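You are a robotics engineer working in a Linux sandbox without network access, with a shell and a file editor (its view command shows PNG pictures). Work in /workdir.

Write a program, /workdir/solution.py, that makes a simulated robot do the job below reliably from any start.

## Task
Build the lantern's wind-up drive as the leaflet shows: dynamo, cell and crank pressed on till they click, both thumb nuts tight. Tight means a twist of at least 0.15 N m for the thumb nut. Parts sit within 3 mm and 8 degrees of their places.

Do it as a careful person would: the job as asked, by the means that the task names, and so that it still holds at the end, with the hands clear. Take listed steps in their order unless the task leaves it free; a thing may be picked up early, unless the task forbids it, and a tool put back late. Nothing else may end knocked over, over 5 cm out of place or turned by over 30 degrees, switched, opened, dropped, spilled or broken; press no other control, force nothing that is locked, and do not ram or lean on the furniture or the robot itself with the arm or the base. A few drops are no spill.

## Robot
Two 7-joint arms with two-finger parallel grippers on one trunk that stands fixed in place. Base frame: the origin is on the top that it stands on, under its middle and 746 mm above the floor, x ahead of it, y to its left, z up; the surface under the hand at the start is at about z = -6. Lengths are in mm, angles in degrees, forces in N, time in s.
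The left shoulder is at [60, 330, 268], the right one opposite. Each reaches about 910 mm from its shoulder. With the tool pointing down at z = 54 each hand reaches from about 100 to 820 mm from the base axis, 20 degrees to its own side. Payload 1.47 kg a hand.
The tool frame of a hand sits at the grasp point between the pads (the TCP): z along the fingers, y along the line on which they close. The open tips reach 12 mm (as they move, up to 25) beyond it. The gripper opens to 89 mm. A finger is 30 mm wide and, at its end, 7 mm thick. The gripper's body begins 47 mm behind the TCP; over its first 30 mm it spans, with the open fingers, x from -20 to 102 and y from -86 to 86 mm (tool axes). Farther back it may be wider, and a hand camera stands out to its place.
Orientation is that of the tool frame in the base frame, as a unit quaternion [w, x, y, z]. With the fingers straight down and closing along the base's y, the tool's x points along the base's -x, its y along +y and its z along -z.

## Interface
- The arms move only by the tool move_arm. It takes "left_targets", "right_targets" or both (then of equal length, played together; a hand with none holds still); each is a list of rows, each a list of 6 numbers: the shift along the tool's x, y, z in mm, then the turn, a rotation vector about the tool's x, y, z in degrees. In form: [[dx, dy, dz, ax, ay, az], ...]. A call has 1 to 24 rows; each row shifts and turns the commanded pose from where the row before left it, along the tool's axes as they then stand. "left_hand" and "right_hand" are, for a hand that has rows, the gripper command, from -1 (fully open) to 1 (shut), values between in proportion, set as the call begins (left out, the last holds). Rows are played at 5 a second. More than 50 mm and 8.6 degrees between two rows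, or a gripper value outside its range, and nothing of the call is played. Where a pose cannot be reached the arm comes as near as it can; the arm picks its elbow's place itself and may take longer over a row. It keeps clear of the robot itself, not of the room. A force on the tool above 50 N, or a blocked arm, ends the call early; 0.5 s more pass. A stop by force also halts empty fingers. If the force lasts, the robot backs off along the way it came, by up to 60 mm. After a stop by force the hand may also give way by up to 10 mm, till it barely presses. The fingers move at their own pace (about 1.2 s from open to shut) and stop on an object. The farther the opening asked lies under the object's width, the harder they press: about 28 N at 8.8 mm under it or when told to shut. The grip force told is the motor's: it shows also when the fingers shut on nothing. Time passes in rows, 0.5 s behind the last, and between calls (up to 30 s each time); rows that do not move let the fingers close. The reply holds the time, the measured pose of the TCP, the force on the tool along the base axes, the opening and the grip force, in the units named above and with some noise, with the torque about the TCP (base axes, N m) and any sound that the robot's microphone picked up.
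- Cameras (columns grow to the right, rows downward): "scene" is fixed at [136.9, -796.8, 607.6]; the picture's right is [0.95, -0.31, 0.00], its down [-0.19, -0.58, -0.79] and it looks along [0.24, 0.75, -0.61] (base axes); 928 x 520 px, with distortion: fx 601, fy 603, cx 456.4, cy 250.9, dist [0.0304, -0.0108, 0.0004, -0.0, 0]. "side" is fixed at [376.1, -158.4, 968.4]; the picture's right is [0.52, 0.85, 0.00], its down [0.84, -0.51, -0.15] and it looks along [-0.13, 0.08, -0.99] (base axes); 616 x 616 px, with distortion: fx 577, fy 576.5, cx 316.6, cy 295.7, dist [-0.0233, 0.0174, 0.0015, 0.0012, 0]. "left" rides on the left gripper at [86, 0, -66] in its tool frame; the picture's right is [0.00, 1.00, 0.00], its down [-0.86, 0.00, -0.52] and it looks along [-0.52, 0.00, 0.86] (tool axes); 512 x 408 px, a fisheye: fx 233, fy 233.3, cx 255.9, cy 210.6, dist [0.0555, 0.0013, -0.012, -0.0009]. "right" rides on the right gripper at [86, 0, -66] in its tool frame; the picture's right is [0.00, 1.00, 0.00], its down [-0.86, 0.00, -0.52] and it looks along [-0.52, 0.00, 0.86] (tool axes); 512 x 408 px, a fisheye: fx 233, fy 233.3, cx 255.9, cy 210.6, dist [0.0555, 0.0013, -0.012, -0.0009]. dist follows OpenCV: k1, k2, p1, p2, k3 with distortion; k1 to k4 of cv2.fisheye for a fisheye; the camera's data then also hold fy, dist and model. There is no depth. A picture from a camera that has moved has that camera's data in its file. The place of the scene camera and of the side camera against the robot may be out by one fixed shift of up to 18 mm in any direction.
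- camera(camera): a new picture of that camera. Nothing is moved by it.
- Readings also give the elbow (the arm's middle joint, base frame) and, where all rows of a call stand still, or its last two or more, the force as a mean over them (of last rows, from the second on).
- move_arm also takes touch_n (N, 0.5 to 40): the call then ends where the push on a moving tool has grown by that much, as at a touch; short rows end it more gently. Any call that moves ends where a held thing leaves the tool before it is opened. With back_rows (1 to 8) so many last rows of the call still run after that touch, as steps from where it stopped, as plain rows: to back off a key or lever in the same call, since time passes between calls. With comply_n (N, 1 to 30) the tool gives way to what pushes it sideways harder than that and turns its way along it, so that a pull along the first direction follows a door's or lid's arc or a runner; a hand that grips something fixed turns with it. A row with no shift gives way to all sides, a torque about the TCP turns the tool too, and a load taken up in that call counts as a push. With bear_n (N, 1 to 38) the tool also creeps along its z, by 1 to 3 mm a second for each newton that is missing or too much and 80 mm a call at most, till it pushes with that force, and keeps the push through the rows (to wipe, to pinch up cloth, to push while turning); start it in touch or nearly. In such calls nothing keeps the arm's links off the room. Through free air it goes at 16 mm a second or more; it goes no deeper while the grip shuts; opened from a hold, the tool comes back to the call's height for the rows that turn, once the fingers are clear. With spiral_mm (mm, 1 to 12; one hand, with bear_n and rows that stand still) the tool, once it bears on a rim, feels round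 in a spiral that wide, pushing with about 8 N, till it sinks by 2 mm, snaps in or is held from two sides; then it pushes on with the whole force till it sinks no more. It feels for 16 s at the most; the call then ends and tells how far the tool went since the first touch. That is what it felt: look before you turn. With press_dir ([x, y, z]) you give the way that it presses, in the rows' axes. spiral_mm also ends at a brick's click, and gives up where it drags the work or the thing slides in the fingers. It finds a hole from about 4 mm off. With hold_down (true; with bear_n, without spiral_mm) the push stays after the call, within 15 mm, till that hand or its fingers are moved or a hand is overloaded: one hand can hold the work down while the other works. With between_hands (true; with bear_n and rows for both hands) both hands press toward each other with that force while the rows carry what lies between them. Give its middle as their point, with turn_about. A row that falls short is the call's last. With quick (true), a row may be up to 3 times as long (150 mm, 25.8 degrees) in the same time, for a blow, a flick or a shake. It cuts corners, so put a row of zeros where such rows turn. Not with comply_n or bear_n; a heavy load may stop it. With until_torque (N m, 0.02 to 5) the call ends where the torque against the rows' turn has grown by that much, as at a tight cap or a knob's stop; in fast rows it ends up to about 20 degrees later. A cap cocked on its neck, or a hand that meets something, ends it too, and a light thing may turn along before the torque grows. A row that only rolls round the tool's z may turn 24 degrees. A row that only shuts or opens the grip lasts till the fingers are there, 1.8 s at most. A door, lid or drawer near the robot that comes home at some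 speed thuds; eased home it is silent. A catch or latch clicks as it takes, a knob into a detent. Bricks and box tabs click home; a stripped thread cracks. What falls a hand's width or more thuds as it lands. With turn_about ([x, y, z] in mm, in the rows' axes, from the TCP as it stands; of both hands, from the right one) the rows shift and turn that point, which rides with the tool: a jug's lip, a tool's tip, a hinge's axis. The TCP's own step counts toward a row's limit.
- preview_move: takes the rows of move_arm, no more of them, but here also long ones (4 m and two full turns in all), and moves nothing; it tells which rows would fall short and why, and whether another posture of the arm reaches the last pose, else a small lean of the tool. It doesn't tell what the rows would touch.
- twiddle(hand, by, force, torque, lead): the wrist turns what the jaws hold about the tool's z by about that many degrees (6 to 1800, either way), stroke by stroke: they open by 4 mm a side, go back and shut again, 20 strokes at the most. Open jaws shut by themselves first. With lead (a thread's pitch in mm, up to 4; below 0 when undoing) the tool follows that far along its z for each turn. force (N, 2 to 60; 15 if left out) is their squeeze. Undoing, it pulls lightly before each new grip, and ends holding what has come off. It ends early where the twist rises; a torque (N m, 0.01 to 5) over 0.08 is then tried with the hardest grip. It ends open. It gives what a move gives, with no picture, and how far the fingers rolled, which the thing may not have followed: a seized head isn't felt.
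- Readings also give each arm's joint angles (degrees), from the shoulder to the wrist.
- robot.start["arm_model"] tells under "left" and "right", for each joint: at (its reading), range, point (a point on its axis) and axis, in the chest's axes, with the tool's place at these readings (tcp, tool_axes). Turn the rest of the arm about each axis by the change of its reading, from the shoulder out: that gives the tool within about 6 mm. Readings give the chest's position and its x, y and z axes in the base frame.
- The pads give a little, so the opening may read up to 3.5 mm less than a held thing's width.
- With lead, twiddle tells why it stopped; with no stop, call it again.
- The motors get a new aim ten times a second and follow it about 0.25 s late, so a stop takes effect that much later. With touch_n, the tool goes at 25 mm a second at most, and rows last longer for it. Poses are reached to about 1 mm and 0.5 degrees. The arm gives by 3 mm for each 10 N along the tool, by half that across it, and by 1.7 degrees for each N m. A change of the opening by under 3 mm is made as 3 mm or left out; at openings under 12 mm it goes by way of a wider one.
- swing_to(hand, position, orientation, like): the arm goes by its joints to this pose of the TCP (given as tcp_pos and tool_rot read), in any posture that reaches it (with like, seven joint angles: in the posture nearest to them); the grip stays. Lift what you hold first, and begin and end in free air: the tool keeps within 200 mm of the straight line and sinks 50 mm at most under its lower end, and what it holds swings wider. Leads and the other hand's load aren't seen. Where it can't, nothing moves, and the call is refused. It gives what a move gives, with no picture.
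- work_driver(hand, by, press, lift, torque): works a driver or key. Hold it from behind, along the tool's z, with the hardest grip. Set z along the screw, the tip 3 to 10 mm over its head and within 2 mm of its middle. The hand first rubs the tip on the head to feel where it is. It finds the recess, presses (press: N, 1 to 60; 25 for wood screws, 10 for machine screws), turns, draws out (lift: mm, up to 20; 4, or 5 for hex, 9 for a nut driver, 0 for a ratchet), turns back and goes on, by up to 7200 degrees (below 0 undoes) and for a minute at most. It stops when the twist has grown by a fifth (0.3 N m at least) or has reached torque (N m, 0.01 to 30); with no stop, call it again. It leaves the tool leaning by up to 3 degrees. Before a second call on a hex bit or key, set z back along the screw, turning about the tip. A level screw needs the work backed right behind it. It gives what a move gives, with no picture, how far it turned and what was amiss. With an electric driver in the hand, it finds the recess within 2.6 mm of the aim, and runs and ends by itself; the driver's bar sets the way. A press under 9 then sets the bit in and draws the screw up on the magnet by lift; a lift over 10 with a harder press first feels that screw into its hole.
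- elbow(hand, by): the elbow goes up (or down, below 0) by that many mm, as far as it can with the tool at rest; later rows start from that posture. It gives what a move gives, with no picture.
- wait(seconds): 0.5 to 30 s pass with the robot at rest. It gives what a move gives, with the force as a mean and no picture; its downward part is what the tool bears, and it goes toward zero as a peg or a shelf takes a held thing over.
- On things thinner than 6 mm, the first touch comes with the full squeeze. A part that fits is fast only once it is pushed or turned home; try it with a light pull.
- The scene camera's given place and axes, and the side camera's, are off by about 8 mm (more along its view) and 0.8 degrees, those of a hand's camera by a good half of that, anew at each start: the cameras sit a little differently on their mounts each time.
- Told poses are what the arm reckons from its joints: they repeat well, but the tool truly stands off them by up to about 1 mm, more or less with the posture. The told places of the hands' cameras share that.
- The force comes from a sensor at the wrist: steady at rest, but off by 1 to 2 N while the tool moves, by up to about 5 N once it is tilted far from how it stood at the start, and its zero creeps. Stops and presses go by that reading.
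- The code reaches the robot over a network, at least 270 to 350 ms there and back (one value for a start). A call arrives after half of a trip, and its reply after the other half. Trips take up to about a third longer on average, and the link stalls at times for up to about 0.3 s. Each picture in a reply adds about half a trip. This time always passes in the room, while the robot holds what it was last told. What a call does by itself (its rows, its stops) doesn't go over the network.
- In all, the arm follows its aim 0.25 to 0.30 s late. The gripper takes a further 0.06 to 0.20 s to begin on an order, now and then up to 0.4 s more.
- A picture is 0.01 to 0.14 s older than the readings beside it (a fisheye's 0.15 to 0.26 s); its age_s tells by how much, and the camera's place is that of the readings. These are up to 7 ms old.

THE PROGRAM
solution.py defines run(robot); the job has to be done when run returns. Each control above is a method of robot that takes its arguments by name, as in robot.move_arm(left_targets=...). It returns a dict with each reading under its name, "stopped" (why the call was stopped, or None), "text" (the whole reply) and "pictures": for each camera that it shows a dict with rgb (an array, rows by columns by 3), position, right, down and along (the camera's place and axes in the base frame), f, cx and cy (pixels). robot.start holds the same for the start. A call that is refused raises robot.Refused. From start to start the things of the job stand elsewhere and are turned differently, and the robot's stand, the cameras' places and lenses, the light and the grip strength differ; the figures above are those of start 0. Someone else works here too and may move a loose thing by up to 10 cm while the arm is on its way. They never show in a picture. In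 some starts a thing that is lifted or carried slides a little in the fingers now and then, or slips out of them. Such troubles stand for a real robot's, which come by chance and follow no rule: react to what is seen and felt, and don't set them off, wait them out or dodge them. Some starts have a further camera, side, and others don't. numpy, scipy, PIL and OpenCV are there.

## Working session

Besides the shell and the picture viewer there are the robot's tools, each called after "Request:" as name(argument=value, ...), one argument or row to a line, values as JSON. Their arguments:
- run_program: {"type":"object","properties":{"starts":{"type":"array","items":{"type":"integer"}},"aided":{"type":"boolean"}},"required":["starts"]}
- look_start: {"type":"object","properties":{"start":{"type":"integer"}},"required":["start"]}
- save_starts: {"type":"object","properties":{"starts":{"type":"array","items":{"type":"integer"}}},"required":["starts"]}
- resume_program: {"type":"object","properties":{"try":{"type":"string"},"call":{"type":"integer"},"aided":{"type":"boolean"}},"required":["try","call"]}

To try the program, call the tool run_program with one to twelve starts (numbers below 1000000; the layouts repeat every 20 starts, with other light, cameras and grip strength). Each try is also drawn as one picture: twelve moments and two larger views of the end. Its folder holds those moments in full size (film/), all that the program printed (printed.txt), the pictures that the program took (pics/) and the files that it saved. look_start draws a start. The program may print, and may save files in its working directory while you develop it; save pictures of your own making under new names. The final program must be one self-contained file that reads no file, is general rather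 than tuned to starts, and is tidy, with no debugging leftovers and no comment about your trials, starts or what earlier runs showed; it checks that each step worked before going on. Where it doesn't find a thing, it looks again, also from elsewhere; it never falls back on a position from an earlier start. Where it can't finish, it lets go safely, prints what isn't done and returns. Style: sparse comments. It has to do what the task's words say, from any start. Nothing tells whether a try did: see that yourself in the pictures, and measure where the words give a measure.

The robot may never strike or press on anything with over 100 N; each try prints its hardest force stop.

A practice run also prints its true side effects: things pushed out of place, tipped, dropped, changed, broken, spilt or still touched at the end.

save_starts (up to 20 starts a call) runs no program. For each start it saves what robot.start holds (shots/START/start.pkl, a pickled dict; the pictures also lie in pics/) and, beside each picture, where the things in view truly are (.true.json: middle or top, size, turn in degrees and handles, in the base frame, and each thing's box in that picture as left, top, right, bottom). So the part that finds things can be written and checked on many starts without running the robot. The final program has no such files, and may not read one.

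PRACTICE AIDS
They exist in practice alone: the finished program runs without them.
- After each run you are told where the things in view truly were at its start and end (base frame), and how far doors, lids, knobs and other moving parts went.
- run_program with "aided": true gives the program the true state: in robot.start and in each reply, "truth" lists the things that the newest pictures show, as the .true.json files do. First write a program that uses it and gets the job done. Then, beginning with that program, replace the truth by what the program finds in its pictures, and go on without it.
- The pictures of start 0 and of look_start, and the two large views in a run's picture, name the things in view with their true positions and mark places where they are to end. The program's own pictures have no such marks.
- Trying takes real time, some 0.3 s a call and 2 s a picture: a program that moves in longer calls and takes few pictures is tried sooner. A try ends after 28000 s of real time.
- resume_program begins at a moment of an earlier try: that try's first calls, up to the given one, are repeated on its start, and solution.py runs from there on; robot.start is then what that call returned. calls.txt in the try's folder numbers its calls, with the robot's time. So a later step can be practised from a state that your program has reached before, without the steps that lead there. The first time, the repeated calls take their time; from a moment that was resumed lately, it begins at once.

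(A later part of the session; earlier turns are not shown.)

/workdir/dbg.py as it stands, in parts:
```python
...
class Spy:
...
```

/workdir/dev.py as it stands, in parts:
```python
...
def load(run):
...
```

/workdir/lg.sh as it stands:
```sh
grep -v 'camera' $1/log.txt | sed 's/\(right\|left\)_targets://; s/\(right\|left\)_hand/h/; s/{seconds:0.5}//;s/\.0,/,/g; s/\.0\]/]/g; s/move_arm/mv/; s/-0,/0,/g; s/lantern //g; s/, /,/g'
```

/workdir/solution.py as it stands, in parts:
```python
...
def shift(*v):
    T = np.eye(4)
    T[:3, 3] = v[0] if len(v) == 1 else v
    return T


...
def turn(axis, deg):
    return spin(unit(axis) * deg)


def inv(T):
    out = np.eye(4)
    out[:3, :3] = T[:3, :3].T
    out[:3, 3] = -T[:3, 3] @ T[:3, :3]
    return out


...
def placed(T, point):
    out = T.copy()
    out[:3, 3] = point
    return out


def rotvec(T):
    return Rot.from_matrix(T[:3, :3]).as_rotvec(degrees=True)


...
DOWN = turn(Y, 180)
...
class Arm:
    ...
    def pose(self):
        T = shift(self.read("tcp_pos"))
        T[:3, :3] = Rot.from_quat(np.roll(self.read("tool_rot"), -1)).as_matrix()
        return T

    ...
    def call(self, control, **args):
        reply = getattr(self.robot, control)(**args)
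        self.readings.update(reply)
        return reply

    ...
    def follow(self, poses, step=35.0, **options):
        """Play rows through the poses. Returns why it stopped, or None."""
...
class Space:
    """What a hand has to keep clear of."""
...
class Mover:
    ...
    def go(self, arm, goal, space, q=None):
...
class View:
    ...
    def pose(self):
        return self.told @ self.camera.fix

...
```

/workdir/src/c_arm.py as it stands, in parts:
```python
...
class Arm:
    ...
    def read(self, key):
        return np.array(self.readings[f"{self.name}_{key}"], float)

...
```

```bash
cd /workdir && sh lg.sh runs/007_start18 | tail -22 | cut -c1-420; echo; sh lg.sh runs/007_start9 | tail -22 | cut -c1-220; head -c 600 runs/007_start9/calls.txt; grep -c swing runs/007*/log.txt; grep -h swing runs/007*/log.txt | sed 's/.* p\[/p[/; s/F.*q/q/' | head -50 | paste - - 
```

```text
105 l mv {[-95.2,-7.8,-10,0.5,0.2,60]} t279.6 p[160.7,-46.4,76.8] F[0.2,-0.4,-0.2] M[0.06,0.03,0.01] o36.8 g0.0  
## @106 inspect cell 0.84 [139.23,-180.30,9.39] 89.82 [0.49,-0.24,-3.48] -2.05
## @106 plan cell left False 2.52 2.09 0.65 33.00 57.00 0.00
107 l mv {[0,0,0,0,0,0],h:0.28} t286.0 p[160.3,-46.7,76.8] F[0.2,-0.1,-0.2] M[0.02,0.05,0] o31.6 g0.0  
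108 l mv {[112.5,-45.6,-3.9,-21,-15.6,-106.3]} t292.4 p[147.4,-188.4,60.8] F[0.2,-0.2,-0.3] M[0.06,0.07,0.01] o31.6 g0.1  
## @108 TROUBLE the left arm fell short
109 l mv {[-150.1,12,-178.2,1.6,32.1,-1.5]} t295.4 p[147.2,-188.7,66.1] F[0,-0.1,-0.2] M[0.03,0.03,0.01] o31.6 g0.1  left hand out of reach,approached as far as the arm can: row 1 (row 1: the arm would meet the other arm; short by 27.0 mm and 0.0 degrees)
110 l mv {[-43,-24.4,-3.8,1.8,32.2,-1.3]} t296.6 p[146.9,-188.7,66] F[-0.1,0,-0.5] M[0.04,0.03,0.01] o31.6 g0.1  left hand out of reach,approached as far as the arm can: row 1 (row 1: the arm would meet the other arm; short by 22.0 mm and 0.0 degrees)
111 l mv {[-41.3,-28.3,-10,10.4,31.4,28.8]} t297.7 p[146.9,-188.7,66] F[-0.1,0.2,-0.3] M[0,0.02,0.01] o31.6 g0.0  left hand out of reach,approached as far as the arm can: row 1 (row 1: the arm would meet the other arm; short by 22.0 mm and 0.0 degrees)
112 l mv {[-147.7,20.3,-198,-5.3,29.6,-31.8]} t299.0 p[147,-188.7,66] F[0.2,0.1,-0.5] M[0.01,0.06,0.03] o31.6 g0.0  left hand out of reach,approached as far as the arm can: row 1 (row 1: the arm would meet the other arm; short by 31.0 mm and 0.0 degrees)
113 l mv {[-148.8,11.7,-175,1.7,32.2,-1.5]} t302.2 p[146.9,-188.7,66] F[-0.2,0,-0.4] M[0.02,0.01,0] o31.6 g0.0  left hand out of reach,approached as far as the arm can: row 1 (row 1: the arm would meet the other arm; short by 32.0 mm and 0.0 degrees)
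114 l mv {[-43,-24.8,-4,1.8,32.2,-1.1]} t303.3 p[146.9,-188.7,66] F[0.1,0.1,-0.6] M[0.03,0.05,0.02] o31.6 g0.2  left hand out of reach,approached as far as the arm can: row 1 (row 1: the arm would meet the other arm; short by 22.0 mm and 0.0 degrees)
115 l mv {[-41.3,-28.5,-10,10.5,31.4,29]} t304.4 p[147,-188.7,66] F[0,0.4,-0.5] M[-0.01,0.04,0.03] o31.6 g0.0  left hand out of reach,approached as far as the arm can: row 1 (row 1: the arm would meet the other arm; short by 22.0 mm and 0.0 degrees)
116 l mv {[-147.9,20.1,-197.9,-5.3,29.6,-31.6]} t305.7 p[146.9,-188.7,66] F[-0.1,-0.1,-0.3] M[0.04,0.02,0.01] o31.6 g0.1  left hand out of reach,approached as far as the arm can: row 1 (row 1: the arm would meet the other arm; short by 31.0 mm and 0.0 degrees)
117 l mv {[-148.8,11.6,-175,1.7,32.2,-1.5]} t308.8 p[146.9,-188.7,66] F[0,-0.1,-0.4] M[0.04,0.04,0.01] o31.6 g0.0  left hand out of reach,approached as far as the arm can: row 1 (row 1: the arm would meet the other arm; short by 32.0 mm and 0.0 degrees)
118 l mv {[-43,-24.8,-4,1.8,32.2,-1.1]} t309.9 p[146.9,-188.7,66] F[-0.1,0.3,-0.3] M[-0.01,0.03,0.03] o31.6 g0.0  left hand out of reach,approached as far as the arm can: row 1 (row 1: the arm would meet the other arm; short by 22.0 mm and 0.0 degrees)
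119 l mv {[-41.3,-28.5,-10,10.5,31.4,29]} t311.1 p[146.9,-188.7,66] F[0.1,0.3,-0.3] M[-0.02,0.05,0.04] o31.6 g0.1  left hand out of reach,approached as far as the arm can: row 1 (row 1: the arm would meet the other arm; short by 22.0 mm and 0.0 degrees)
120 l mv {[-147.9,20,-197.9,-5.3,29.6,-31.6]} t312.3 p[147,-188.7,66] F[0.1,0.3,-0.3] M[-0.01,0.05,0.04] o31.6 g0.1  left hand out of reach,approached as far as the arm can: row 1 (row 1: the arm would meet the other arm; short by 31.0 mm and 0.0 degrees)
121 l mv {[-148.8,11.7,-175,1.7,32.2,-1.5]} t315.4 p[147,-188.7,66] F[0.1,-0.2,-0.2] M[0.04,0.05,0.02] o31.6 g0.1  left hand out of reach,approached as far as the arm can: row 1 (row 1: the arm would meet the other arm; short by 32.0 mm and 0.0 degrees)
122 l mv {[-43,-24.8,-3.9,1.8,32.2,-1.1]} t316.5 p[147,-188.7,66] F[0,0.5,-0.5] M[-0.03,0.05,0.04] o31.6 g0.1  left hand out of reach,approached as far as the arm can: row 1 (row 1: the arm would meet the other arm; short by 22.0 mm and 0.0 degrees)
123 l mv {[-41.3,-28.4,-10,10.5,31.4,29]} t317.6 p[146.9,-188.7,66] F[0.1,0.1,-0.4] M[0.01,0.05,0.03] o31.6 g0.0  left hand out of reach,approached as far as the arm can: row 1 (row 1: the arm would meet the other arm; short by 22.0 mm and 0.0 degrees)
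124 l mv {[-147.9,20,-197.9,-5.3,29.6,-31.6]} t318.9 p[146.9,-188.7,66] F[0,0.2,-0.3] M[-0.01,0.04,0.03] o31.6 g0.1  left hand out of reach,approached as far as the arm can: row 1 (row 1: the arm would meet the other arm; short by 31.0 mm and 0.0 degrees)

## @302 frame 1079 0.42 [-0.24,0.05,-0.00] -0.09
## @302 seated [196,0.52]
303 r mv {[-316.4,-89.8,60.3,0.2,0,-0]} t694.2 p[320.1,-395.3,70.6] F[0.5,-0.3,0.2] M[0.01,0.08,0.01] o57.6 g0.1  
304 r swing_to {} t695.7 p[319.8,-396.2,71.7] F[0.7,-0.4,0.3] M[0.03,0.09,0] o57.6 g0.2 q[-15,-22,1,168,0,34,-112]  
306 r mv {[11.4,-4.9,0.2,0.2,-0.1,76.7]} t700.7 p[320.9,-381.7,71.8] F[0.6,-0.2,0.1] M[0,0.07,0.01] o57.6 g0.1  
307 r mv {[-3.2,-13,-0.2,0.1,0,81.6]} t705.0 p[322.8,-367.3,71.9] F[0.5,-0.1,0.1] M[-0.02,0.06,0] o57.6 g0.1  
308 r mv {[-12.9,2,-0.1,0,-0.1,81.6]} t709.2 p[322.8,-353.6,71.1] F[0.3,-0.2,0] M[0.01,0.04,0.01] o57.6 g0.0  
309 r swing_to {} t711.3 p[322.8,-353.4,72.1] F[0.5,-0.5,0.2] M[0.05,0.07,0.02] o57.6 g0.2 q[-6,-24,2,170,1,34,136]  
311 r mv {[-21.5,28.4,-12.7,0,0,-0.2]} t713.4 p[322.6,-317.9,84.8] F[0.3,-0.3,0.3] M[0.02,0.03,0.01] o57.6 g0.1  
## @312 inspect white gear 0.86 [252.81,-342.39,17.91] 17.36 [-1.37,-0.31,-1.03] -0.97
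## @312 plan white gear right True 0.00 3.05 0.00 17.36 0.00 0.00
313 r mv {[0,0,0,0,0,0],h:-0.42} t720.5 p[322.6,-317.8,84.7] F[0.7,-0.4,0.4] M[0.03,0.11,0.01] o62.8 g0.1  
314 r mv {[0,-0.1,-106.6,0.1,0.1,0.1]} t722.1 p[322,-317.8,191.5] F[0.2,-0.2,0] M[0,0.03,0] o62.8 g0.0  
315 r swing_to {} t726.6 p[252.6,-344,191.8] F[0.5,-0.3,0.2] M[0.01,0.07,0.06] o62.8 g0.2 q[3,-17,-24,143,-170,-60,59]  
316 r mv {[-34.6,0,110.8,0,0,0]} t728.2 p[252.8,-344.7,75] F[0.6,-0.3,0.2] M[0.02,0.08,0.06] o62.8 g0.0  
## @317 pregrasp white gear 243 0.40 [0.77,0.42,-0.00]
318 r mv {[-1.3,1.1,7.4,0,0,-0.1]} t730.0 p[254,-343.1,68.1] F[0.3,-0.1,0] M[-0.01,0.04,0.04] o62.8 g0.0  
319 r mv {touch_n:5,[-13.8,-0.3,42.6,0.1,0.1,-0.1]} t732.6 p[253.7,-343.5,24.1] F[0.4,0,0.2] M[-0.04,0.06,0.05] o62.8 g0.0  
320 r mv {[0,0,0,0,0,0],h:1.0} t734.9 p[253.4,-343.5,23.9] F[0.6,-0.1,1] M[-0.03,0.08,0.06] o49.2 g27.3  
321 r mv {[50.3,-0.4,-160.6,0.1,-0.1,-0.3]} t736.8 p[253.7,-343.8,192.1] F[0.5,0,0.2] M[-0.04,0.06,0.05] o49.2 g27.1  
322 swing_to REFUSED it found no way there; nothing moved {'position': [374.5,-103.5,191.6],'like': [35.7,-13.3,0,137.2,0.1,56.1,118.4]}
## @322 TROUBLE the right arm cannot swing there: it found no way there; nothing moved
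1 3.6 s move_arm
2 7.0 s move_arm
3 9.0 s swing_to
4 12.7 s move_arm
5 15.2 s swing_to
6 15.5 s camera
7 17.8 s move_arm
8 18.1 s camera
9 20.9 s move_arm
10 21.2 s camera
11 25.3 s move_arm
12 25.6 s camera
13 29.5 s move_arm
14 29.8 s camera
15 33.1 s move_arm
16 33.4 s camera
17 35.9 s move_arm
18 37.6 s swing_to
19 37.9 s camera
20 41.3 s move_arm
21 43.1 s swing_to
22 43.4 s camera
23 45.4 s move_arm
24 45.8 s camera
25 48.2 s move_arm
26 51.3 s move_arm
27 52.6 s wait
28 57.3 s move_arm
29 58.6 s wait
30 60.3 s move_arm
31 64.5 s move_arm
32 68.3 s move_arm
33 69.4 s move_arm
34 71.5 s sruns/007_start0/log.txt:15
runs/007_start18/log.txt:14
runs/007_start3/log.txt:51
runs/007_start9/log.txt:27
p[290.1,-560.1,269.8] q[-43,-30,-2,138,-1,72,-89]  	p[463.4,-133.5,102.0] q[41,45,3,72,15,75,-129]  
p[387.2,-148.2,129.5] q[55,26,1,98,0,56,29]  	p[289.9,559.8,269.8] q[-43,-30,-2,138,-1,72,-89]  
p[358.0,-147.1,263.7] q[32,-25,0,135,0,70,-142]  	p[291.9,-485.3,235.0] q[-33,-39,-1,150,0,70,-97]  
p[282.8,-216.9,234.8] q[28,-46,0,153,-1,73,-126]  	p[360.9,-161.8,42.7] q[-4,-1,34,155,2,26,114]  
p[450.7,-54.3,72.9] q[35,15,0,126,0,39,122]  	p[486.9,-86.8,70.9] q[28,17,2,123,-1,40,-120]  
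p[290.6,-559.7,269.8] q[-42,-30,-2,138,-1,72,-89]  	p[298.2,153.7,54.8] q[36,-12,0,164,0,28,-99]  
p[323.4,-5.8,77.9] q[50,6,2,137,0,36,-66]  	p[276.3,24.8,114.3] q[52,-8,2,146,1,42,148]  
p[446.4,26.1,57.1] q[38,19,0,123,0,38,143]  	p[290.2,-559.5,270.0] q[-43,-30,-2,138,-1,72,-89]  
p[313.4,182.9,234.9] q[29,-36,1,148,1,68,6]  	p[144.8,77.8,234.5] q[75,-43,-3,152,-2,71,110]  
p[290.3,559.5,269.6] q[-43,-30,-2,138,-1,72,-89]  	p[292.4,-70.8,263.0] q[48,-25,0,135,0,70,-128]  
p[379.7,-334.9,234.6] q[0,-30,-1,144,-1,66,-37]  	p[323.4,-415.6,205.5] q[-18,-38,0,154,0,64,-84]  
p[199.7,-109.5,234.8] q[58,-44,0,152,0,72,-128]  	p[295.2,-85.7,41.3] q[22,-2,25,156,2,26,128]  
p[290.3,-559.9,270.5] q[-43,-30,-2,138,-1,72,-89]  	p[309.1,192.2,71.0] q[28,-19,0,166,1,33,-17]  
p[366.6,241.0,71.5] q[17,-11,-1,159,-1,32,-148]  	p[315.1,161.7,69.9] q[31,-14,2,162,1,32,138]  
p[126.0,-158.7,91.0] q[80,15,2,122,-1,43,45]  	p[289.9,-559.7,269.2] q[-43,-30,-2,138,-1,72,-89]  
p[435.2,-80.1,112.6] q[41,33,1,89,15,71,-137]  	p[395.3,176.5,236.7] q[24,-20,1,135,0,64,-8]  
p[279.9,179.1,236.5] q[35,-42,-1,151,0,71,-88]  	p[191.0,19.5,236.6] q[66,-26,1,141,0,66,-56]  
p[290.5,559.7,269.8] q[-43,-30,-2,138,-1,72,-89]  	p[330.0,-79.0,264.8] q[43,-21,0,132,0,69,-125]  
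p[372.5,-345.8,236.8] q[-2,-32,0,144,0,67,-30]  	p[310.7,-403.5,207.4] q[-18,-42,1,156,1,67,-75]  
p[242.6,-141.7,236.7] q[46,-43,0,152,0,72,-102]  	p[330.9,-94.8,44.1] q[22,1,19,152,-1,27,134]  
p[210.0,-49.2,74.2] q[58,-12,4,159,1,33,153]  	p[188.0,-40.5,73.7] q[66,-12,0,159,0,33,-142]  
p[177.6,-79.9,72.3] q[63,-21,2,167,1,34,79]  	p[290.3,-559.7,269.8] q[-43,-30,-2,138,-1,72,-89]  
p[452.0,103.2,194.2] q[50,31,-1,90,-35,104,144]  	p[329.5,-27.7,150.1] q[22,2,32,129,-2,50,-127]  
p[259.6,9.7,104.7] q[56,-6,2,146,1,40,-124]  	p[227.4,44.5,114.5] q[57,-16,3,154,1,42,146]  
p[231.0,91.0,115.2] q[56,-25,-1,161,0,43,22]  	p[197.2,103.0,90.3] q[56,-27,3,168,2,40,146]  
```

```bash
cd /workdir && python3 truth.py | cut -c1-330; cat truth.py; python3 - <<'E'
import pickle
s=pickle.load(open('shots/0/start.pkl','rb'))
print(s['arm_model']['left']['range'])
print([k for k in s if k not in ('pictures','arm_model')])
import json
print(json.dumps(json.load(open(sorted(__import__('glob').glob('shots/0/pics/*scene*.true.json'))[0]))[:1] if 0 else open(sorted(__import__('glob').glob('shots/0/pics/*scene*.true.json'))[0]).read()[:900]))
E
```

```text
0 [455.3, 83.8, 268.4] [417.2, -200.1, 287.8] ['scene', 'right', 'left', 'side'] [-0.2, 0.0, 267.8] [ 136.9 -796.8  607.6]
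   axle [239, 56, 36] y-87 t0 [6, 6, 66]; axle [241, 11, 36] y-87 t0 [6, 6, 66]; axle [244, -34, 36] y-87 t0 [6, 6, 66]; blue gear [446, 26, 12] y113 t0 [49, 49, 19]; dynamo [486, -87, 19] y-31 t0 [28, 28, 32]; crank [474, -366, 12] y-168 t90 [53, 20, 28]; drive frame [391, -150, 41] y-87 t0 [212, 100, 76]; leaflet [619, -137, 1
1 [358.6, 155.9, 341.8] [407.4, -219.6, 321.9] ['scene', 'right', 'left', 'side'] [-0.1, 0.1, 268.0] [ 799.  -453.4  615.4]
   axle [160, 158, 39] y-86 t0 [6, 6, 66]; axle [164, 113, 39] y-86 t0 [6, 6, 66]; axle [167, 68, 39] y-86 t0 [6, 6, 66]; blue gear [341, 154, 16] y62 t0 [49, 49, 19]; dynamo [163, 226, 13] y70 t0 [28, 28, 32]; crank [295, -193, 15] y-126 t90 [53, 20, 28]; drive frame [316, -46, 45] y-86 t0 [212, 100, 76]; leaflet [544, -28, 139
2 [387.9, 367.1, 293.8] [463.1, -7.6, 263.5] ['scene', 'right', 'left', 'side'] [0.0, -0.1, 268.0] [271.1 736.  696.2]
   axle [205, 247, 40] y-96 t0 [6, 6, 66]; axle [200, 202, 40] y-96 t0 [6, 6, 66]; axle [196, 158, 40] y-96 t0 [6, 6, 66]; blue gear [441, 287, 12] y-68 t13 [49, 49, 19]; dynamo [209, 306, 18] y179 t25 [28, 28, 32]; crank [112, -35, 12] y-157 t97 [53, 20, 28]; drive frame [323, 19, 45] y-96 t0 [212, 100, 76]; leaflet [550, -4, 1
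3 [487.2, 95.6, 351.7] [390.0, -248.3, 288.0] ['scene', 'right', 'left', 'side'] [0.0, -0.1, 268.0] [305.  607.1 634.7]
   axle [233, 134, 38] y-92 t0; axle [231, 89, 38] y-92 t0; axle [229, 44, 38] y-92 t0; blue gear [248, 198, 10] y180 t13; dynamo [178, -80, 21] y-154 t0; crank [328, -319, 13] y154 t90; drive frame [363, -87, 43] y-92 t0; leaflet [592, -97, 137] y-92 t0; project board [428, -90, 10] y-92 t0; storage cell [421, 195, 5] y29 t90; 
4 [431.0, 169.7, 300.8] [430.4, -170.6, 274.8] ['scene', 'right', 'left', 'side'] [-0.0, 0.1, 267.9] [ 841.  -315.8  640.8]
   axle [221, 181, 41] y-86 t0; axle [224, 136, 41] y-86 t0; axle [227, 91, 41] y-86 t0; blue gear [237, 253, 8] y9 t0; dynamo [153, 104, 19] y36 t27; crank [456, -296, 9] y18 t111; drive frame [376, -24, 46] y-86 t0; leaflet [604, -8, 140] y-86 t0; project board [441, -20, 13] y-86 t0; storage cell [178, 36, 17] y93 t90; thumb 
5 [366.5, 137.7, 317.1] [436.6, -307.5, 284.9] ['scene', 'right', 'left', 'side'] [-0.1, -0.0, 268.0] [-119.5  271.4  808.5]
   axle [234, 104, 40] y-93 t0; axle [231, 59, 40] y-93 t0; axle [229, 14, 40] y-93 t0; blue gear [236, 168, 12] y-35 t12; dynamo [191, 63, 23] y-177 t0; crank [334, -268, 15] y-80 t90; drive frame [362, -119, 45] y-93 t0; leaflet [590, -131, 139] y-93 t0; project board [426, -122, 12] y-93 t0; storage cell [360, 170, 6] y76 t90
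6 [436.0, 223.5, 293.7] [369.0, -131.9, 349.6] ['scene', 'right', 'left', 'side'] [0.0, 0.1, 268.0] [ 11.3 341.6 824.7]
   axle [266, 167, 41] y-89 t0; axle [267, 122, 41] y-89 t0; axle [267, 77, 41] y-89 t0; blue gear [492, 114, 18] y103 t0; dynamo [504, 28, 24] y-147 t0; crank [204, -215, 13] y155 t90; drive frame [408, -47, 46] y-89 t0; leaflet [637, -45, 141] y-89 t0; project board [473, -47, 14] y-89 t0; storage cell [312, -99, 17] y109 t90;
7 [446.6, 118.8, 267.5] [411.0, -212.7, 265.0] ['scene', 'right', 'left', 'side'] [0.0, 0.1, 268.0] [ 927.  -319.9 1082.9]
   axle [245, 107, 38] y-94 t0; axle [241, 62, 38] y-94 t0; axle [238, 17, 38] y-94 t0; blue gear [309, 97, 14] y179 t0; dynamo [457, -84, 21] y110 t0; crank [197, -290, 14] y-104 t90; drive frame [367, -118, 43] y-94 t0; leaflet [595, -136, 138] y-94 t0; project board [432, -124, 10] y-94 t0; storage cell [393, 158, 5] y39 t90;
8 [434.0, 311.7, 288.1] [461.1, -37.6, 257.4] ['scene', 'right', 'left', 'side'] [0.1, -0.3, 267.9] [-106.9  495.6  741.2]
   axle [274, 240, 34] y-94 t0; axle [271, 195, 34] y-94 t0; axle [267, 150, 34] y-94 t0; blue gear [486, -17, 11] y95 t0; dynamo [415, 290, 12] y-86 t24; crank [337, -148, 10] y37 t90; drive frame [398, 16, 39] y-94 t0; leaflet [626, 0, 134] y-94 t0; project board [463, 11, 7] y-94 t0; storage cell [317, 98, 10] y66 t90; thumb 
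9 [427.2, 178.6, 271.0] [342.9, -188.6, 338.0] ['scene', 'right', 'left', 'side'] [-0.1, 0.0, 267.8] [-203.6  318.2  773.5]
   axle [205, 138, 35] y-84 t0; axle [210, 93, 35] y-84 t0; axle [215, 49, 35] y-84 t0; blue gear [284, 199, 9] y-116 t19; dynamo [276, -2, 18] y126 t0; crank [392, -294, 10] y-14 t90; drive frame [367, -60, 40] y-84 t0; leaflet [595, -35, 134] y-84 t0; project board [432, -53, 7] y-84 t0; storage cell [189, -106, 11] y69 t90; t
10 [377.2, 395.4, 293.3] [386.3, 64.0, 345.0] ['scene', 'right', 'left', 'side'] [0.0, -0.1, 267.9] [833.6 291.1 782. ]
   axle [226, 296, 36] y-84 t0; axle [230, 252, 36] y-84 t0; axle [235, 207, 36] y-84 t0; blue gear [481, 373, 11] y-149 t20; dynamo [271, 331, 19] y-19 t0; crank [492, -144, 11] y46 t90; drive frame [386, 96, 41] y-84 t0; leaflet [614, 119, 135] y-84 t0; project board [451, 103, 8] y-84 t0; storage cell [189, 134, 12] y133 t90;
11 [406.1, 222.5, 313.0] [375.6, -111.7, 330.3] ['scene', 'right', 'left', 'side'] [-0.0, 0.0, 268.0] [-35.  415.2 816.3]
   axle [219, 219, 35] y-90 t0; axle [219, 174, 35] y-90 t0; axle [220, 129, 35] y-90 t0; blue gear [340, 289, 7] y3 t11; dynamo [264, 109, 18] y76 t0; crank [168, 67, 11] y66 t85; drive frame [360, 6, 40] y-90 t0; leaflet [589, 7, 134] y-90 t0; project board [425, 6, 7] y-90 t0; storage cell [445, -147, 11] y139 t90; thumb nut 
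12 [420.8, 192.8, 261.7] [359.5, -155.7, 333.6] ['scene', 'right', 'left', 'side'] [-0.1, -0.4, 268.1] [ 765.6 -328.5  654.2]
   axle [239, 163, 36] y-93 t0; axle [236, 118, 36] y-93 t0; axle [233, 73, 36] y-93 t0; blue gear [191, 168, 13] y-20 t0; dynamo [427, 216, 10] y-55 t0; crank [165, -168, 12] y62 t85; drive frame [366, -60, 41] y-93 t0; leaflet [594, -74, 136] y-93 t0; project board [430, -64, 9] y-93 t0; storage cell [335, 286, 3] y75 t90; thu
13 [422.8, 458.8, 297.0] [462.9, 11.3, 250.3] ['scene', 'right', 'left', 'side'] [0.1, -0.2, 268.0] [708.7 145.8 870.4]
   axle [191, 310, 36] y-84 t0; axle [196, 265, 36] y-84 t0; axle [201, 220, 36] y-84 t0; blue gear [233, 337, 12] y85 t0; dynamo [170, 51, 19] y-29 t0; crank [468, -177, 3] y-11 t90; drive frame [354, 111, 41] y-84 t0; leaflet [581, 136, 136] y-84 t0; project board [419, 118, 8] y-84 t0; storage cell [450, 112, 12] y103 t90; th
14 [477.9, 428.5, 278.0] [460.5, -46.2, 268.0] ['scene', 'right', 'left', 'side'] [-0.1, 0.1, 268.1] [-332.8 -287.4  838.2]
   axle [178, 226, 39] y-97 t0; axle [172, 181, 39] y-97 t0; axle [167, 136, 39] y-97 t0; blue gear [375, 197, 15] y10 t0; dynamo [85, 182, 10] y88 t88; crank [218, 153, 14] y141 t90; drive frame [291, -4, 44] y-97 t0; leaflet [518, -32, 138] y-97 t0; project board [356, -12, 11] y-97 t0; storage cell [447, 261, 6] y21 t90; thum
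15 [463.3, 265.1, 250.5] [376.1, -108.1, 346.3] ['scene', 'right', 'left', 'side'] [0.1, 0.0, 268.0] [760.2 -63.7 770.7]
   axle [218, 201, 38] y-94 t0; axle [215, 156, 38] y-94 t0; axle [211, 111, 38] y-94 t0; blue gear [471, 224, 15] y116 t0; dynamo [431, 3, 21] y-98 t0; crank [128, -51, 9] y-61 t101; drive frame [342, -24, 44] y-94 t0; leaflet [570, -41, 138] y-94 t0; project board [407, -29, 11] y-94 t0; storage cell [170, 211, 14] y72 t90; th
16 [386.6, 255.3, 348.8] [457.9, -67.3, 242.3] ['scene', 'right', 'left', 'side'] [0.0, -0.3, 267.8] [-102.7  468.   813.8]
   axle [247, 245, 32] y-92 t0; axle [245, 200, 32] y-92 t0; axle [244, 155, 32] y-92 t0; blue gear [374, 305, 4] y-169 t13; dynamo [181, 7, 15] y24 t0; crank [456, -120, 8] y94 t90; drive frame [380, 26, 37] y-92 t0; leaflet [609, 19, 132] y-92 t0; project board [445, 24, 5] y-92 t0; storage cell [469, -45, 8] y145 t90; thumb n
17 [372.6, 274.0, 352.8] [433.3, -162.5, 272.6] ['scene', 'right', 'left', 'side'] [-0.2, -0.0, 268.1] [1031.9 -198.  1063.4]
   axle [196, 219, 37] y-88 t0; axle [197, 174, 37] y-88 t0; axle [198, 129, 37] y-88 t0; blue gear [464, 271, 13] y54 t0; dynamo [130, -65, 15] y-96 t26; crank [365, -265, 8] y-9 t102; drive frame [342, 8, 42] y-88 t0; leaflet [570, 15, 137] y-88 t0; project board [407, 10, 9] y-88 t0; storage cell [157, -13, 13] y-111 t90; thu
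18 [351.3, 174.1, 333.0] [369.4, -129.5, 338.6] ['scene', 'right', 'left', 'side'] [0.0, 0.0, 268.0] [-105.2  380.3  821.6]
   axle [163, 125, 35] y-84 t0; axle [168, 81, 35] y-84 t0; axle [173, 36, 35] y-84 t0; blue gear [399, 213, 8] y123 t14; dynamo [316, 162, 18] y-180 t0; crank [208, -328, 11] y-51 t90; drive frame [326, -73, 41] y-84 t0; leaflet [553, -48, 135] y-84 t0; project board [390, -66, 8] y-84 t0; storage cell [139, -180, 11] y-142 t90
19 [436.7, 153.4, 300.4] [351.8, -172.4, 333.6] ['scene', 'right', 'left', 'side'] [-0.1, 0.1, 267.9] [  67.5 -753.   573.9]
   axle [260, 123, 42] y-91 t0; axle [259, 78, 42] y-91 t0; axle [258, 33, 42] y-91 t0; blue gear [405, 178, 15] y98 t15; dynamo [334, 194, 14] y-4 t90; crank [322, -318, 17] y26 t90; drive frame [396, -95, 47] y-91 t0; leaflet [625, -99, 141] y-91 t0; project board [461, -96, 14] y-91 t0; storage cell [212, 59, 18] y155 t90; th
import json,glob,pickle
def truth(s):
    out=[]
    for f in sorted(glob.glob(f'shots/{s}/pics/*.true.json')):
        for t in json.load(open(f))['things']:
            if not any(o['name']==t['name'] and o['centre']==t['centre'] for o in out): out.append(t)
    return sorted(out,key=lambda t:t['name'])
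if __name__=='__main__':
  for s in range(20):
    d=pickle.load(open(f'shots/{s}/start.pkl','rb'))
    print(s,d['left_tcp_pos'],d['right_tcp_pos'],list(d['pictures']),d['chest position'],d['pictures']['scene']['position'])
    print('   '+'; '.join(f"{t['name'].replace('lantern ','')} {[int(x) for x in t['centre']]} y{t['yaw']:.0f} t{t['tilt']}"+(f" {[int(x) for x in t['size']]}" if s<3 else '') for t in truth(s)))
[[-175.0, 175.0], [-116.0, 118.0], [-175.0, 175.0], [-3.0, 181.0], [-175.0, 175.0], [-95.0, 178.0], [-175.0, 175.0]]
['stopped', 'text', 'clock', 'left_tcp_pos', 'left_tool_rot', 'left_ft_force', 'left_wrist_torque', 'left_opening', 'left_finger_force', 'left_joint angles', 'left_elbow', 'right_tcp_pos', 'right_tool_rot', 'right_ft_force', 'right_wrist_torque', 'right_opening', 'right_finger_force', 'right_joint angles', 'right_elbow', 'chest position', 'chest axes']
"{\"time_s\": 0.0, \"things\": [{\"name\": \"axle\", \"centre\": [239.0, 56.0, 36.0], \"size\": [6.0, 6.0, 66.0], \"yaw\": -87.0, \"tilt\": 0, \"foot_top_z\": [3.0, 69.0], \"box\": [351, 187, 356, 213]}, {\"name\": \"axle\", \"centre\": [241.0, 11.0, 36.0], \"size\": [6.0, 6.0, 66.0], \"yaw\": -87.0, \"tilt\": 0, \"foot_top_z\": [3.0, 69.0], \"box\": [357, 201, 363, 228]}, {\"name\": \"axle\", \"centre\": [244.0, -34.0, 36.0], \"size\": [6.0, 6.0, 66.0], \"yaw\": -87.0, \"tilt\": 0, \"foot_top_z\": [3.0, 69.0], \"box\": [364, 217, 370, 243]}, {\"name\": \"yellow gear\", \"centre\": [392.0, 126.0, 9.0], \"size\": [49.0, 49.0, 19.0], \"yaw\": 164.0, \"tilt\": 14, \"foot_top_z\": [-8.0, 26.0], \"box\": [417, 177, 446, 194]}, {\"name\": \"blue gear\", \"centre\": [446.0, 26.0, 12.0], \"size\": [49.0, 49.0, 19.0], \"yaw\": 113.0, \"tilt\": 0, \"foot_top_z\": [3.0, 22.0], \"box\": [461, 199, 491, 219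]}, {\"name\": \"white gear\", \"centre\": [215.0, -392.0, 22.0], \"size\": [49.0, 49."
```

```bash
cd /workdir
cat > exp3.py <<'E'

def run(robot):
    import time, re
    robot = Spy(robot)
    m = Mover(robot); space = Space(shift(2000, 0, 100), np.zeros((0, 3)))
    L, R = m.arms['left'], m.arms['right']
    part = {455: 0, 358: 1, 387: 2}[int(L.pose[0, 3])]
    m.go(L, shift(330, 60, 230) @ turn(Z, 135) @ DOWN, space)
    print(L.joints, R.joints)
    out = []
    c = np.array([(60, -330), (0, 0), (60, 330)][part], float)
    ways = [(15, 45, 75), (-45, 0, 60), (-70, -20, 20)][part]
    t0 = time.time(); k = 0
    for way, yaw, lean, z in itertools.product(ways, range(0, 360, 45), (0, -20, 33, -33, 57), (25, 90)):
        d = turn(Z, way)[:3, 0]
        Rm = turn(Z, way + yaw) @ DOWN @ turn(Y, lean)
        A = placed(Rm, np.r_[c, z] + d * 330); B = placed(Rm, np.r_[c, z] + d * 30)
        def row(A, B): return [float(v) for v in np.r_[(inv(A) @ B)[:3, 3], rotvec(inv(A) @ B)]]
        r = robot.r.preview_move(left_targets=[row(L.aim, A), row(A, B)])
        out.append((way, yaw, lean, z, A, B, r['text']))
        k += 1
        if k % 60 == 1: print(way, yaw, lean, z, {a: b for a, b in r.items() if a != 'pictures'}, time.time() - t0)
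    pickle.dump(out, open('prev.pkl', 'wb'))
    for T in (shift(330, -100, 200) @ turn(Z, 30) @ DOWN, shift(250, 200, 200) @ turn(Z, -20) @ DOWN, shift(400, 400, 200) @ turn(Z, 90) @ DOWN, shift(300, 100, 200) @ turn(Z, 200) @ DOWN @ turn(Y, 50)):
        L.follow([T]); a = L.joints, L.read('elbow'), L.pose[:3, 3]
        r = L.call('elbow', hand='left', by=200)
        print(*a, '->', L.joints, L.read('elbow'), L.pose[:3, 3], [l for l in r['text'].split('\n') if not l.startswith(('left_', 'right_', 'chest'))])
E
cat src/[a-z]_*.py dbg.py exp3.py > solution.py; python3 -c "import solution"
```

```text
(no output)
```

Request:
run_program(
  starts=[0,1,2],
  aided=true,
)

```text
start 0: the program ran to its end; ended at 117 s after 254 calls; force stops 0; side effects: none; picture: runs/008_start0/film.png
truly, at the start (base frame, mm): axle middle [239.0, 56.0, 36.0], turned -87.0 degrees; axle middle [241.0, 11.0, 36.0], turned -87.0 degrees; axle middle [244.0, -34.0, 36.0], turned -87.0 degrees; yellow gear middle [392.0, 126.0, 9.0], turned 164.0 degrees; blue gear middle [446.0, 26.0, 12.0], turned 113.0 degrees; white gear middle [215.0, -392.0, 22.0], turned -54.0 degrees; top plate middle [253.0, -184.0, 17.0], turned -87.0 degrees; dynamo middle [486.0, -87.0, 19.0], turned -31.0 degrees; storage cell middle [292.0, 125.0, 3.0], turned 121.0 degrees; thumb nut middle [282.0, -36.0, 8.0], turned -101.0 degrees; thumb nut middle [207.0, -330.0, 8.0], turned 15.0 degrees; lantern crank middle [474.0, -366.0, 12.0], turned -168.0 degrees; lantern drive frame middle [391.0, -150.0, 41.0], turned -87.0 degrees; leaflet middle [619.0, -137.0, 136.0], turned -87.0 degrees; project board middle [456.0, -146.0, 8.0], turned -87.0 degrees
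truly, at the end (base frame, mm): axle middle [239.0, 56.0, 36.0], turned -87.0 degrees; axle middle [241.0, 11.0, 36.0], turned -87.0 degrees; axle middle [244.0, -34.0, 36.0], turned -87.0 degrees; yellow gear middle [392.0, 126.0, 9.0], turned 164.0 degrees; blue gear middle [446.0, 26.0, 12.0], turned 113.0 degrees; white gear middle [215.0, -392.0, 22.0], turned -54.0 degrees; top plate middle [253.0, -184.0, 17.0], turned -87.0 degrees; dynamo middle [486.0, -87.0, 19.0], turned -31.0 degrees; storage cell middle [292.0, 125.0, 3.0], turned 121.0 degrees; thumb nut middle [282.0, -36.0, 8.0], turned -101.0 degrees; thumb nut middle [207.0, -330.0, 8.0], turned 15.0 degrees; lantern crank middle [474.0, -366.0, 12.0], turned -168.0 degrees; lantern drive frame middle [391.0, -150.0, 41.0], turned -87.0 degrees; project board middle [456.0, -146.0, 8.0], turned -87.0 degrees; leaflet middle [619.0, -137.0, 136.0], turned -87.0 degrees
 'yaw': 113.0, 'tilt': 0, 'foot_top_z': [3.0, 22.0]}, {'name': 'white gear', 'centre': [215.0, -392.0, 22.0], 'size': [49.0, 49.0, 38.0], 'yaw': -54.0, 'tilt': 0, 'foot_top_z': [3.0, 41.0]}, {'name': 'top plate', 'centre': [253.0, -184.0, 17.0], 'size': [204.0, 30.0, 5.0], 'yaw': -87.0, 'tilt': 0, 'foot_top_z': [15.0, 20.0]}, {'name': 'dynamo', 'centre': [486.0, -87.0, 19.0], 'size': [28.0, 28.0, 32.0], 'yaw': -31.0, 'tilt': 0, 'foot_top_z': [3.0, 35.0]}, {'name': 'storage cell', 'centre': [292.0, 125.0, 3.0], 'size': [18.0, 18.0, 34.0], 'yaw': 121.0, 'tilt': 90, 'foot_top_z': [-10.0, 15.0]}, {'name': 'thumb nut', 'centre': [282.0, -36.0, 8.0], 'size': [24.0, 24.0, 11.0], 'yaw': -101.0, 'tilt': 0, 'foot_top_z': [3.0, 14.0]}, {'name': 'thumb nut', 'centre': [207.0, -330.0, 8.0], 'size': [24.0, 24.0, 11.0], 'yaw': 15.0, 'tilt': 0, 'foot_top_z':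 [3.0, 14.0]}, {'name': 'lantern crank', 'centre': [474.0, -366.0, 12.0], 'size': [53.0, 20.0, 28.0], 'yaw': -168.0, 'tilt': 90, 'foot_top_z': [-1.0, 24.0]}, {'name': 'lantern drive frame', 'centre': [391.0, -150.0, 41.0], 'size': [212.0, 100.0, 76.0], 'yaw': -87.0, 'tilt': 0, 'foot_top_z': [3.0, 79.0]}, {'name': 'project board', 'centre': [456.0, -146.0, 8.0], 'size': [520.0, 530.0, 29.0], 'yaw': -87.0, 'tilt': 0, 'foot_top_z': [-6.0, 23.0]}, {'name': 'leaflet', 'centre': [619.0, -137.0, 136.0], 'size': [420.0, 193.0, 265.0], 'yaw': -87.0, 'tilt': 0, 'foot_top_z': [3.0, 268.0]}]} 97.14423203468323
[ 51.6   8.8   6.7 111.   -1.3  60.4 -91.2] [115.2 251.1 549.9] [ 329.6 -100.5  200.3] -> [ 51.6   8.7   6.7 111.   -1.3  60.4 -91.2] [115.2 251.1 549.9] [ 329.5 -100.3  200.5] ['clock: 100.3', 'left hand out of reach, approached as far as the arm can: row 1']
[  49.7  -51.8  -13.3  160.6  -11.    70.9 -155. ] [-59.  489.  489.1] [250.6 199.8 201.6] -> [  37.2  -50.5   -2.4  160.9   -2.    69.8 -163.7] [-92.  448.1 494.9] [250.3 199.7 201.3] ['clock: 105.0', 'left hand out of reach, approached as far as the arm can: row 1']
[ -2.6 -22.1  -8.4 143.1  -3.6  59.  -98.7] [ -1.8 334.9 559.1] [401.2 400.6 201.1] -> [ -2.6 -22.2  -8.4 143.1  -3.6  59.  -98.5] [ -3. 335. 559.] [400.8 399.8 201.2] ['clock: 110.0', 'left hand out of reach, approached as far as the arm can: row 1']
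[  4.5 -61.   68.7 159.8   7.8  42.7  76.1] [-190.   300.9  427.1] [300.6  99.6 200.5] -> [ 53.5 -26.4  18.3 156.2 -50.2  60.7 120.4] [ -4.2 388.9 552.9] [300.9 100.1 200.6] ['clock: 116.6', 'left hand out of reach, approached as far as the arm can: row 1']

start 1: the program ran to its end; ended at 119 s after 253 calls; force stops 0; side effects: none; picture: runs/008_start1/film.png
truly, at the start (base frame, mm): axle middle [160.0, 158.0, 39.0], turned -86.0 degrees; axle middle [164.0, 113.0, 39.0], turned -86.0 degrees; axle middle [167.0, 68.0, 39.0], turned -86.0 degrees; yellow gear middle [283.0, 229.0, 12.0], turned -76.0 degrees; blue gear middle [341.0, 154.0, 16.0], turned 62.0 degrees; white gear middle [400.0, -274.0, 25.0], turned -158.0 degrees; top plate middle [179.0, -81.0, 21.0], turned -86.0 degrees; dynamo middle [163.0, 226.0, 13.0], turned 70.0 degrees; storage cell middle [124.0, 17.0, 15.0], turned -87.0 degrees; thumb nut middle [336.0, -279.0, 12.0], turned -8.0 degrees; thumb nut middle [492.0, -289.0, 12.0], turned 92.0 degrees; lantern crank middle [295.0, -193.0, 15.0], turned -126.0 degrees; leaflet middle [544.0, -28.0, 139.0], turned -86.0 degrees; lantern drive frame middle [316.0, -46.0, 45.0], turned -86.0 degrees; project board middle [381.0, -41.0, 12.0], turned -86.0 degrees
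truly, at the end (base frame, mm): axle middle [160.0, 158.0, 39.0], turned -86.0 degrees; axle middle [164.0, 113.0, 39.0], turned -86.0 degrees; axle middle [167.0, 68.0, 39.0], turned -86.0 degrees; yellow gear middle [283.0, 229.0, 12.0], turned -76.0 degrees; blue gear middle [341.0, 154.0, 16.0], turned 62.0 degrees; white gear middle [400.0, -274.0, 25.0], turned -158.0 degrees; top plate middle [179.0, -81.0, 21.0], turned -86.0 degrees; dynamo middle [163.0, 226.0, 13.0], turned 70.0 degrees; storage cell middle [124.0, 17.0, 15.0], turned -87.0 degrees; thumb nut middle [336.0, -279.0, 12.0], turned -8.0 degrees; thumb nut middle [492.0, -289.0, 12.0], turned 92.0 degrees; lantern crank middle [295.0, -193.0, 15.0], turned -126.0 degrees; lantern drive frame middle [316.0, -46.0, 45.0], turned -86.0 degrees; project board middle [381.0, -41.0, 12.0], turned -86.0 degrees; leaflet middle [544.0, -28.0, 139.0], turned -86.0 degrees
], 'yaw': 62.0, 'tilt': 0, 'foot_top_z': [6.0, 25.0]}, {'name': 'white gear', 'centre': [400.0, -274.0, 25.0], 'size': [49.0, 49.0, 38.0], 'yaw': -158.0, 'tilt': 0, 'foot_top_z': [6.0, 44.0]}, {'name': 'top plate', 'centre': [179.0, -81.0, 21.0], 'size': [204.0, 30.0, 5.0], 'yaw': -86.0, 'tilt': 0, 'foot_top_z': [18.0, 23.0]}, {'name': 'dynamo', 'centre': [163.0, 226.0, 13.0], 'size': [28.0, 28.0, 32.0], 'yaw': 70.0, 'tilt': 0, 'foot_top_z': [-3.0, 29.0]}, {'name': 'storage cell', 'centre': [124.0, 17.0, 15.0], 'size': [18.0, 18.0, 34.0], 'yaw': -87.0, 'tilt': 90, 'foot_top_z': [6.0, 24.0]}, {'name': 'thumb nut', 'centre': [336.0, -279.0, 12.0], 'size': [24.0, 24.0, 11.0], 'yaw': -8.0, 'tilt': 0, 'foot_top_z': [6.0, 17.0]}, {'name': 'thumb nut', 'centre': [492.0, -289.0, 12.0], 'size': [24.0, 24.0, 11.0], 'yaw': 92.0, 'tilt': 0, 'foot_top_z':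 [6.0, 17.0]}, {'name': 'lantern crank', 'centre': [295.0, -193.0, 15.0], 'size': [53.0, 20.0, 28.0], 'yaw': -126.0, 'tilt': 90, 'foot_top_z': [3.0, 27.0]}, {'name': 'lantern drive frame', 'centre': [316.0, -46.0, 45.0], 'size': [212.0, 100.0, 76.0], 'yaw': -86.0, 'tilt': 0, 'foot_top_z': [6.0, 83.0]}, {'name': 'project board', 'centre': [381.0, -41.0, 12.0], 'size': [520.0, 530.0, 29.0], 'yaw': -86.0, 'tilt': 0, 'foot_top_z': [-3.0, 26.0]}, {'name': 'leaflet', 'centre': [544.0, -28.0, 139.0], 'size': [420.0, 193.0, 265.0], 'yaw': -86.0, 'tilt': 0, 'foot_top_z': [6.0, 272.0]}]} 98.74740290641785
[ 41.3   9.2  17.5 110.8  -3.1  60.6 -90.1] [121.9 255.2 549.2] [ 329.9 -100.5  200.7] -> [ 41.3   9.1  17.5 110.9  -3.   60.6 -89.9] [121.9 255.2 549.2] [ 329.6 -100.2  200.7] ['clock: 103.4', 'left hand out of reach, approached as far as the arm can: row 1']
[  40.3  -51.1   -5.2  161.4   -4.2   69.6 -161.8] [-85.8 460.  492.9] [249.3 199.6 199.3] -> [  40.3  -50.8   -5.   161.    -4.3   69.8 -161.6] [-85.2 459.  494. ] [250.  199.7 200.3] ['clock: 107.2', 'left hand out of reach, approached as far as the arm can: row 1']
[  0.8 -22.3 -11.4 143.2  -5.2  58.9 -96.9] [ -3.9 341.  559.2] [401.1 400.  200.6] -> [  0.8 -22.5 -11.4 143.3  -5.3  58.8 -97. ] [ -3.8 341.  558. ] [400.8 399.6 200.6] ['clock: 112.0', 'left hand out of reach, approached as far as the arm can: row 1']
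[  4.3 -61.4  69.  159.8   8.4  42.7  75.7] [-190.9  300.   425. ] [300.6  99.8 200. ] -> [ 49.6 -27.   22.  156.4 -48.7  59.5 119.3] [-13.  385.1 551. ] [300.6 100.  200.3] ['clock: 118.8', 'left hand out of reach, approached as far as the arm can: row 1']

start 2: the program ran to its end; ended at 125 s after 254 calls; force stops 0; side effects: none; picture: runs/008_start2/film.png
truly, at the start (base frame, mm): axle middle [205.0, 247.0, 40.0], turned -96.0 degrees; axle middle [200.0, 202.0, 40.0], turned -96.0 degrees; axle middle [196.0, 158.0, 40.0], turned -96.0 degrees; yellow gear middle [278.0, 256.0, 16.0], turned 60.0 degrees; blue gear middle [441.0, 287.0, 12.0], turned -68.0 degrees; white gear middle [291.0, -182.0, 26.0], turned 165.0 degrees; top plate middle [181.0, 8.0, 21.0], turned -96.0 degrees; dynamo middle [209.0, 306.0, 18.0], turned 179.0 degrees; storage cell middle [403.0, -79.0, 16.0], turned 24.0 degrees; thumb nut middle [407.0, 7.0, 12.0], turned -79.0 degrees; thumb nut middle [399.0, -262.0, 9.0], turned 166.0 degrees; lantern crank middle [112.0, -35.0, 12.0], turned -157.0 degrees; leaflet middle [550.0, -4.0, 139.0], turned -96.0 degrees; project board middle [387.0, 13.0, 12.0], turned -96.0 degrees; lantern drive frame middle [323.0, 19.0, 45.0], turned -96.0 degrees
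truly, at the end (base frame, mm): axle middle [205.0, 247.0, 40.0], turned -96.0 degrees; axle middle [200.0, 202.0, 40.0], turned -96.0 degrees; axle middle [196.0, 158.0, 40.0], turned -96.0 degrees; yellow gear middle [278.0, 256.0, 16.0], turned 60.0 degrees; blue gear middle [441.0, 287.0, 12.0], turned -68.0 degrees; white gear middle [291.0, -182.0, 26.0], turned 165.0 degrees; top plate middle [181.0, 8.0, 21.0], turned -96.0 degrees; dynamo middle [209.0, 306.0, 18.0], turned 179.0 degrees; storage cell middle [403.0, -79.0, 16.0], turned 24.0 degrees; thumb nut middle [407.0, 7.0, 12.0], turned -79.0 degrees; thumb nut middle [399.0, -262.0, 9.0], turned 166.0 degrees; lantern crank middle [112.0, -35.0, 12.0], turned -157.0 degrees; lantern drive frame middle [323.0, 19.0, 45.0], turned -96.0 degrees; project board middle [387.0, 13.0, 12.0], turned -96.0 degrees; leaflet middle [550.0, -4.0, 139.0], turned -96.0 degrees
], 'yaw': -68.0, 'tilt': 13, 'foot_top_z': [-4.0, 29.0]}, {'name': 'white gear', 'centre': [291.0, -182.0, 26.0], 'size': [49.0, 49.0, 38.0], 'yaw': 165.0, 'tilt': 0, 'foot_top_z': [7.0, 45.0]}, {'name': 'top plate', 'centre': [181.0, 8.0, 21.0], 'size': [204.0, 30.0, 5.0], 'yaw': -96.0, 'tilt': 0, 'foot_top_z': [19.0, 24.0]}, {'name': 'dynamo', 'centre': [209.0, 306.0, 18.0], 'size': [28.0, 28.0, 32.0], 'yaw': 179.0, 'tilt': 25, 'foot_top_z': [-3.0, 39.0]}, {'name': 'storage cell', 'centre': [403.0, -79.0, 16.0], 'size': [18.0, 18.0, 34.0], 'yaw': 24.0, 'tilt': 90, 'foot_top_z': [7.0, 25.0]}, {'name': 'thumb nut', 'centre': [407.0, 7.0, 12.0], 'size': [24.0, 24.0, 11.0], 'yaw': -79.0, 'tilt': 0, 'foot_top_z': [7.0, 18.0]}, {'name': 'thumb nut', 'centre': [399.0, -262.0, 9.0], 'size': [24.0, 24.0, 11.0], 'yaw': 166.0, 'tilt': 90, 'foot_top_z':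 [-8.0, 26.0]}, {'name': 'lantern crank', 'centre': [112.0, -35.0, 12.0], 'size': [53.0, 20.0, 28.0], 'yaw': -157.0, 'tilt': 97, 'foot_top_z': [-7.0, 31.0]}, {'name': 'lantern drive frame', 'centre': [323.0, 19.0, 45.0], 'size': [212.0, 100.0, 76.0], 'yaw': -96.0, 'tilt': 0, 'foot_top_z': [7.0, 83.0]}, {'name': 'project board', 'centre': [387.0, 13.0, 12.0], 'size': [520.0, 530.0, 29.0], 'yaw': -96.0, 'tilt': 0, 'foot_top_z': [-2.0, 27.0]}, {'name': 'leaflet', 'centre': [550.0, -4.0, 139.0], 'size': [420.0, 193.0, 265.0], 'yaw': -96.0, 'tilt': 0, 'foot_top_z': [7.0, 272.0]}]} 102.64204430580139
[ 53.5   8.9   4.5 110.7  -0.6  60.6 -91.6] [114.2 248.9 548.9] [ 330.1 -100.8  200.8] -> [ 53.5   8.8   4.5 110.9  -0.6  60.5 -91.5] [114.1 249.9 550.1] [ 330.  -100.4  200.8] ['clock: 109.2', 'left hand out of reach, approached as far as the arm can: row 1']
[  49.4  -52.1  -13.5  161.1  -10.9   70.6 -155.4] [-60.9 490.  488.1] [250.  200.5 199.5] -> [  37.7  -50.6   -2.9  161.    -2.3   69.7 -163.3] [-90.9 449.9 494.8] [249.9 199.8 200.3] ['clock: 113.3', 'left hand out of reach, approached as far as the arm can: row 1']
[ -2.  -22.1  -9.1 143.1  -3.8  59.  -98.6] [ -2.8 336.  558.9] [400.3 400.4 200.4] -> [ -2.  -22.2  -9.1 143.3  -3.8  58.9 -98.7] [ -2.8 336.  558.9] [400.1 400.  200.3] ['clock: 118.2', 'left hand out of reach, approached as far as the arm can: row 1']
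[  4.8 -60.8  68.5 159.9   7.2  42.8  76.5] [-189.9  301.8  428.1] [300.  100.1 200.5] -> [ 56.6 -26.   15.5 156.1 -51.2  61.9 121. ] [  3.  391.1 554. ] [300.7 100.6 200.6] ['clock: 124.8', 'left hand out of reach, approached as far as the arm can: row 1']
```

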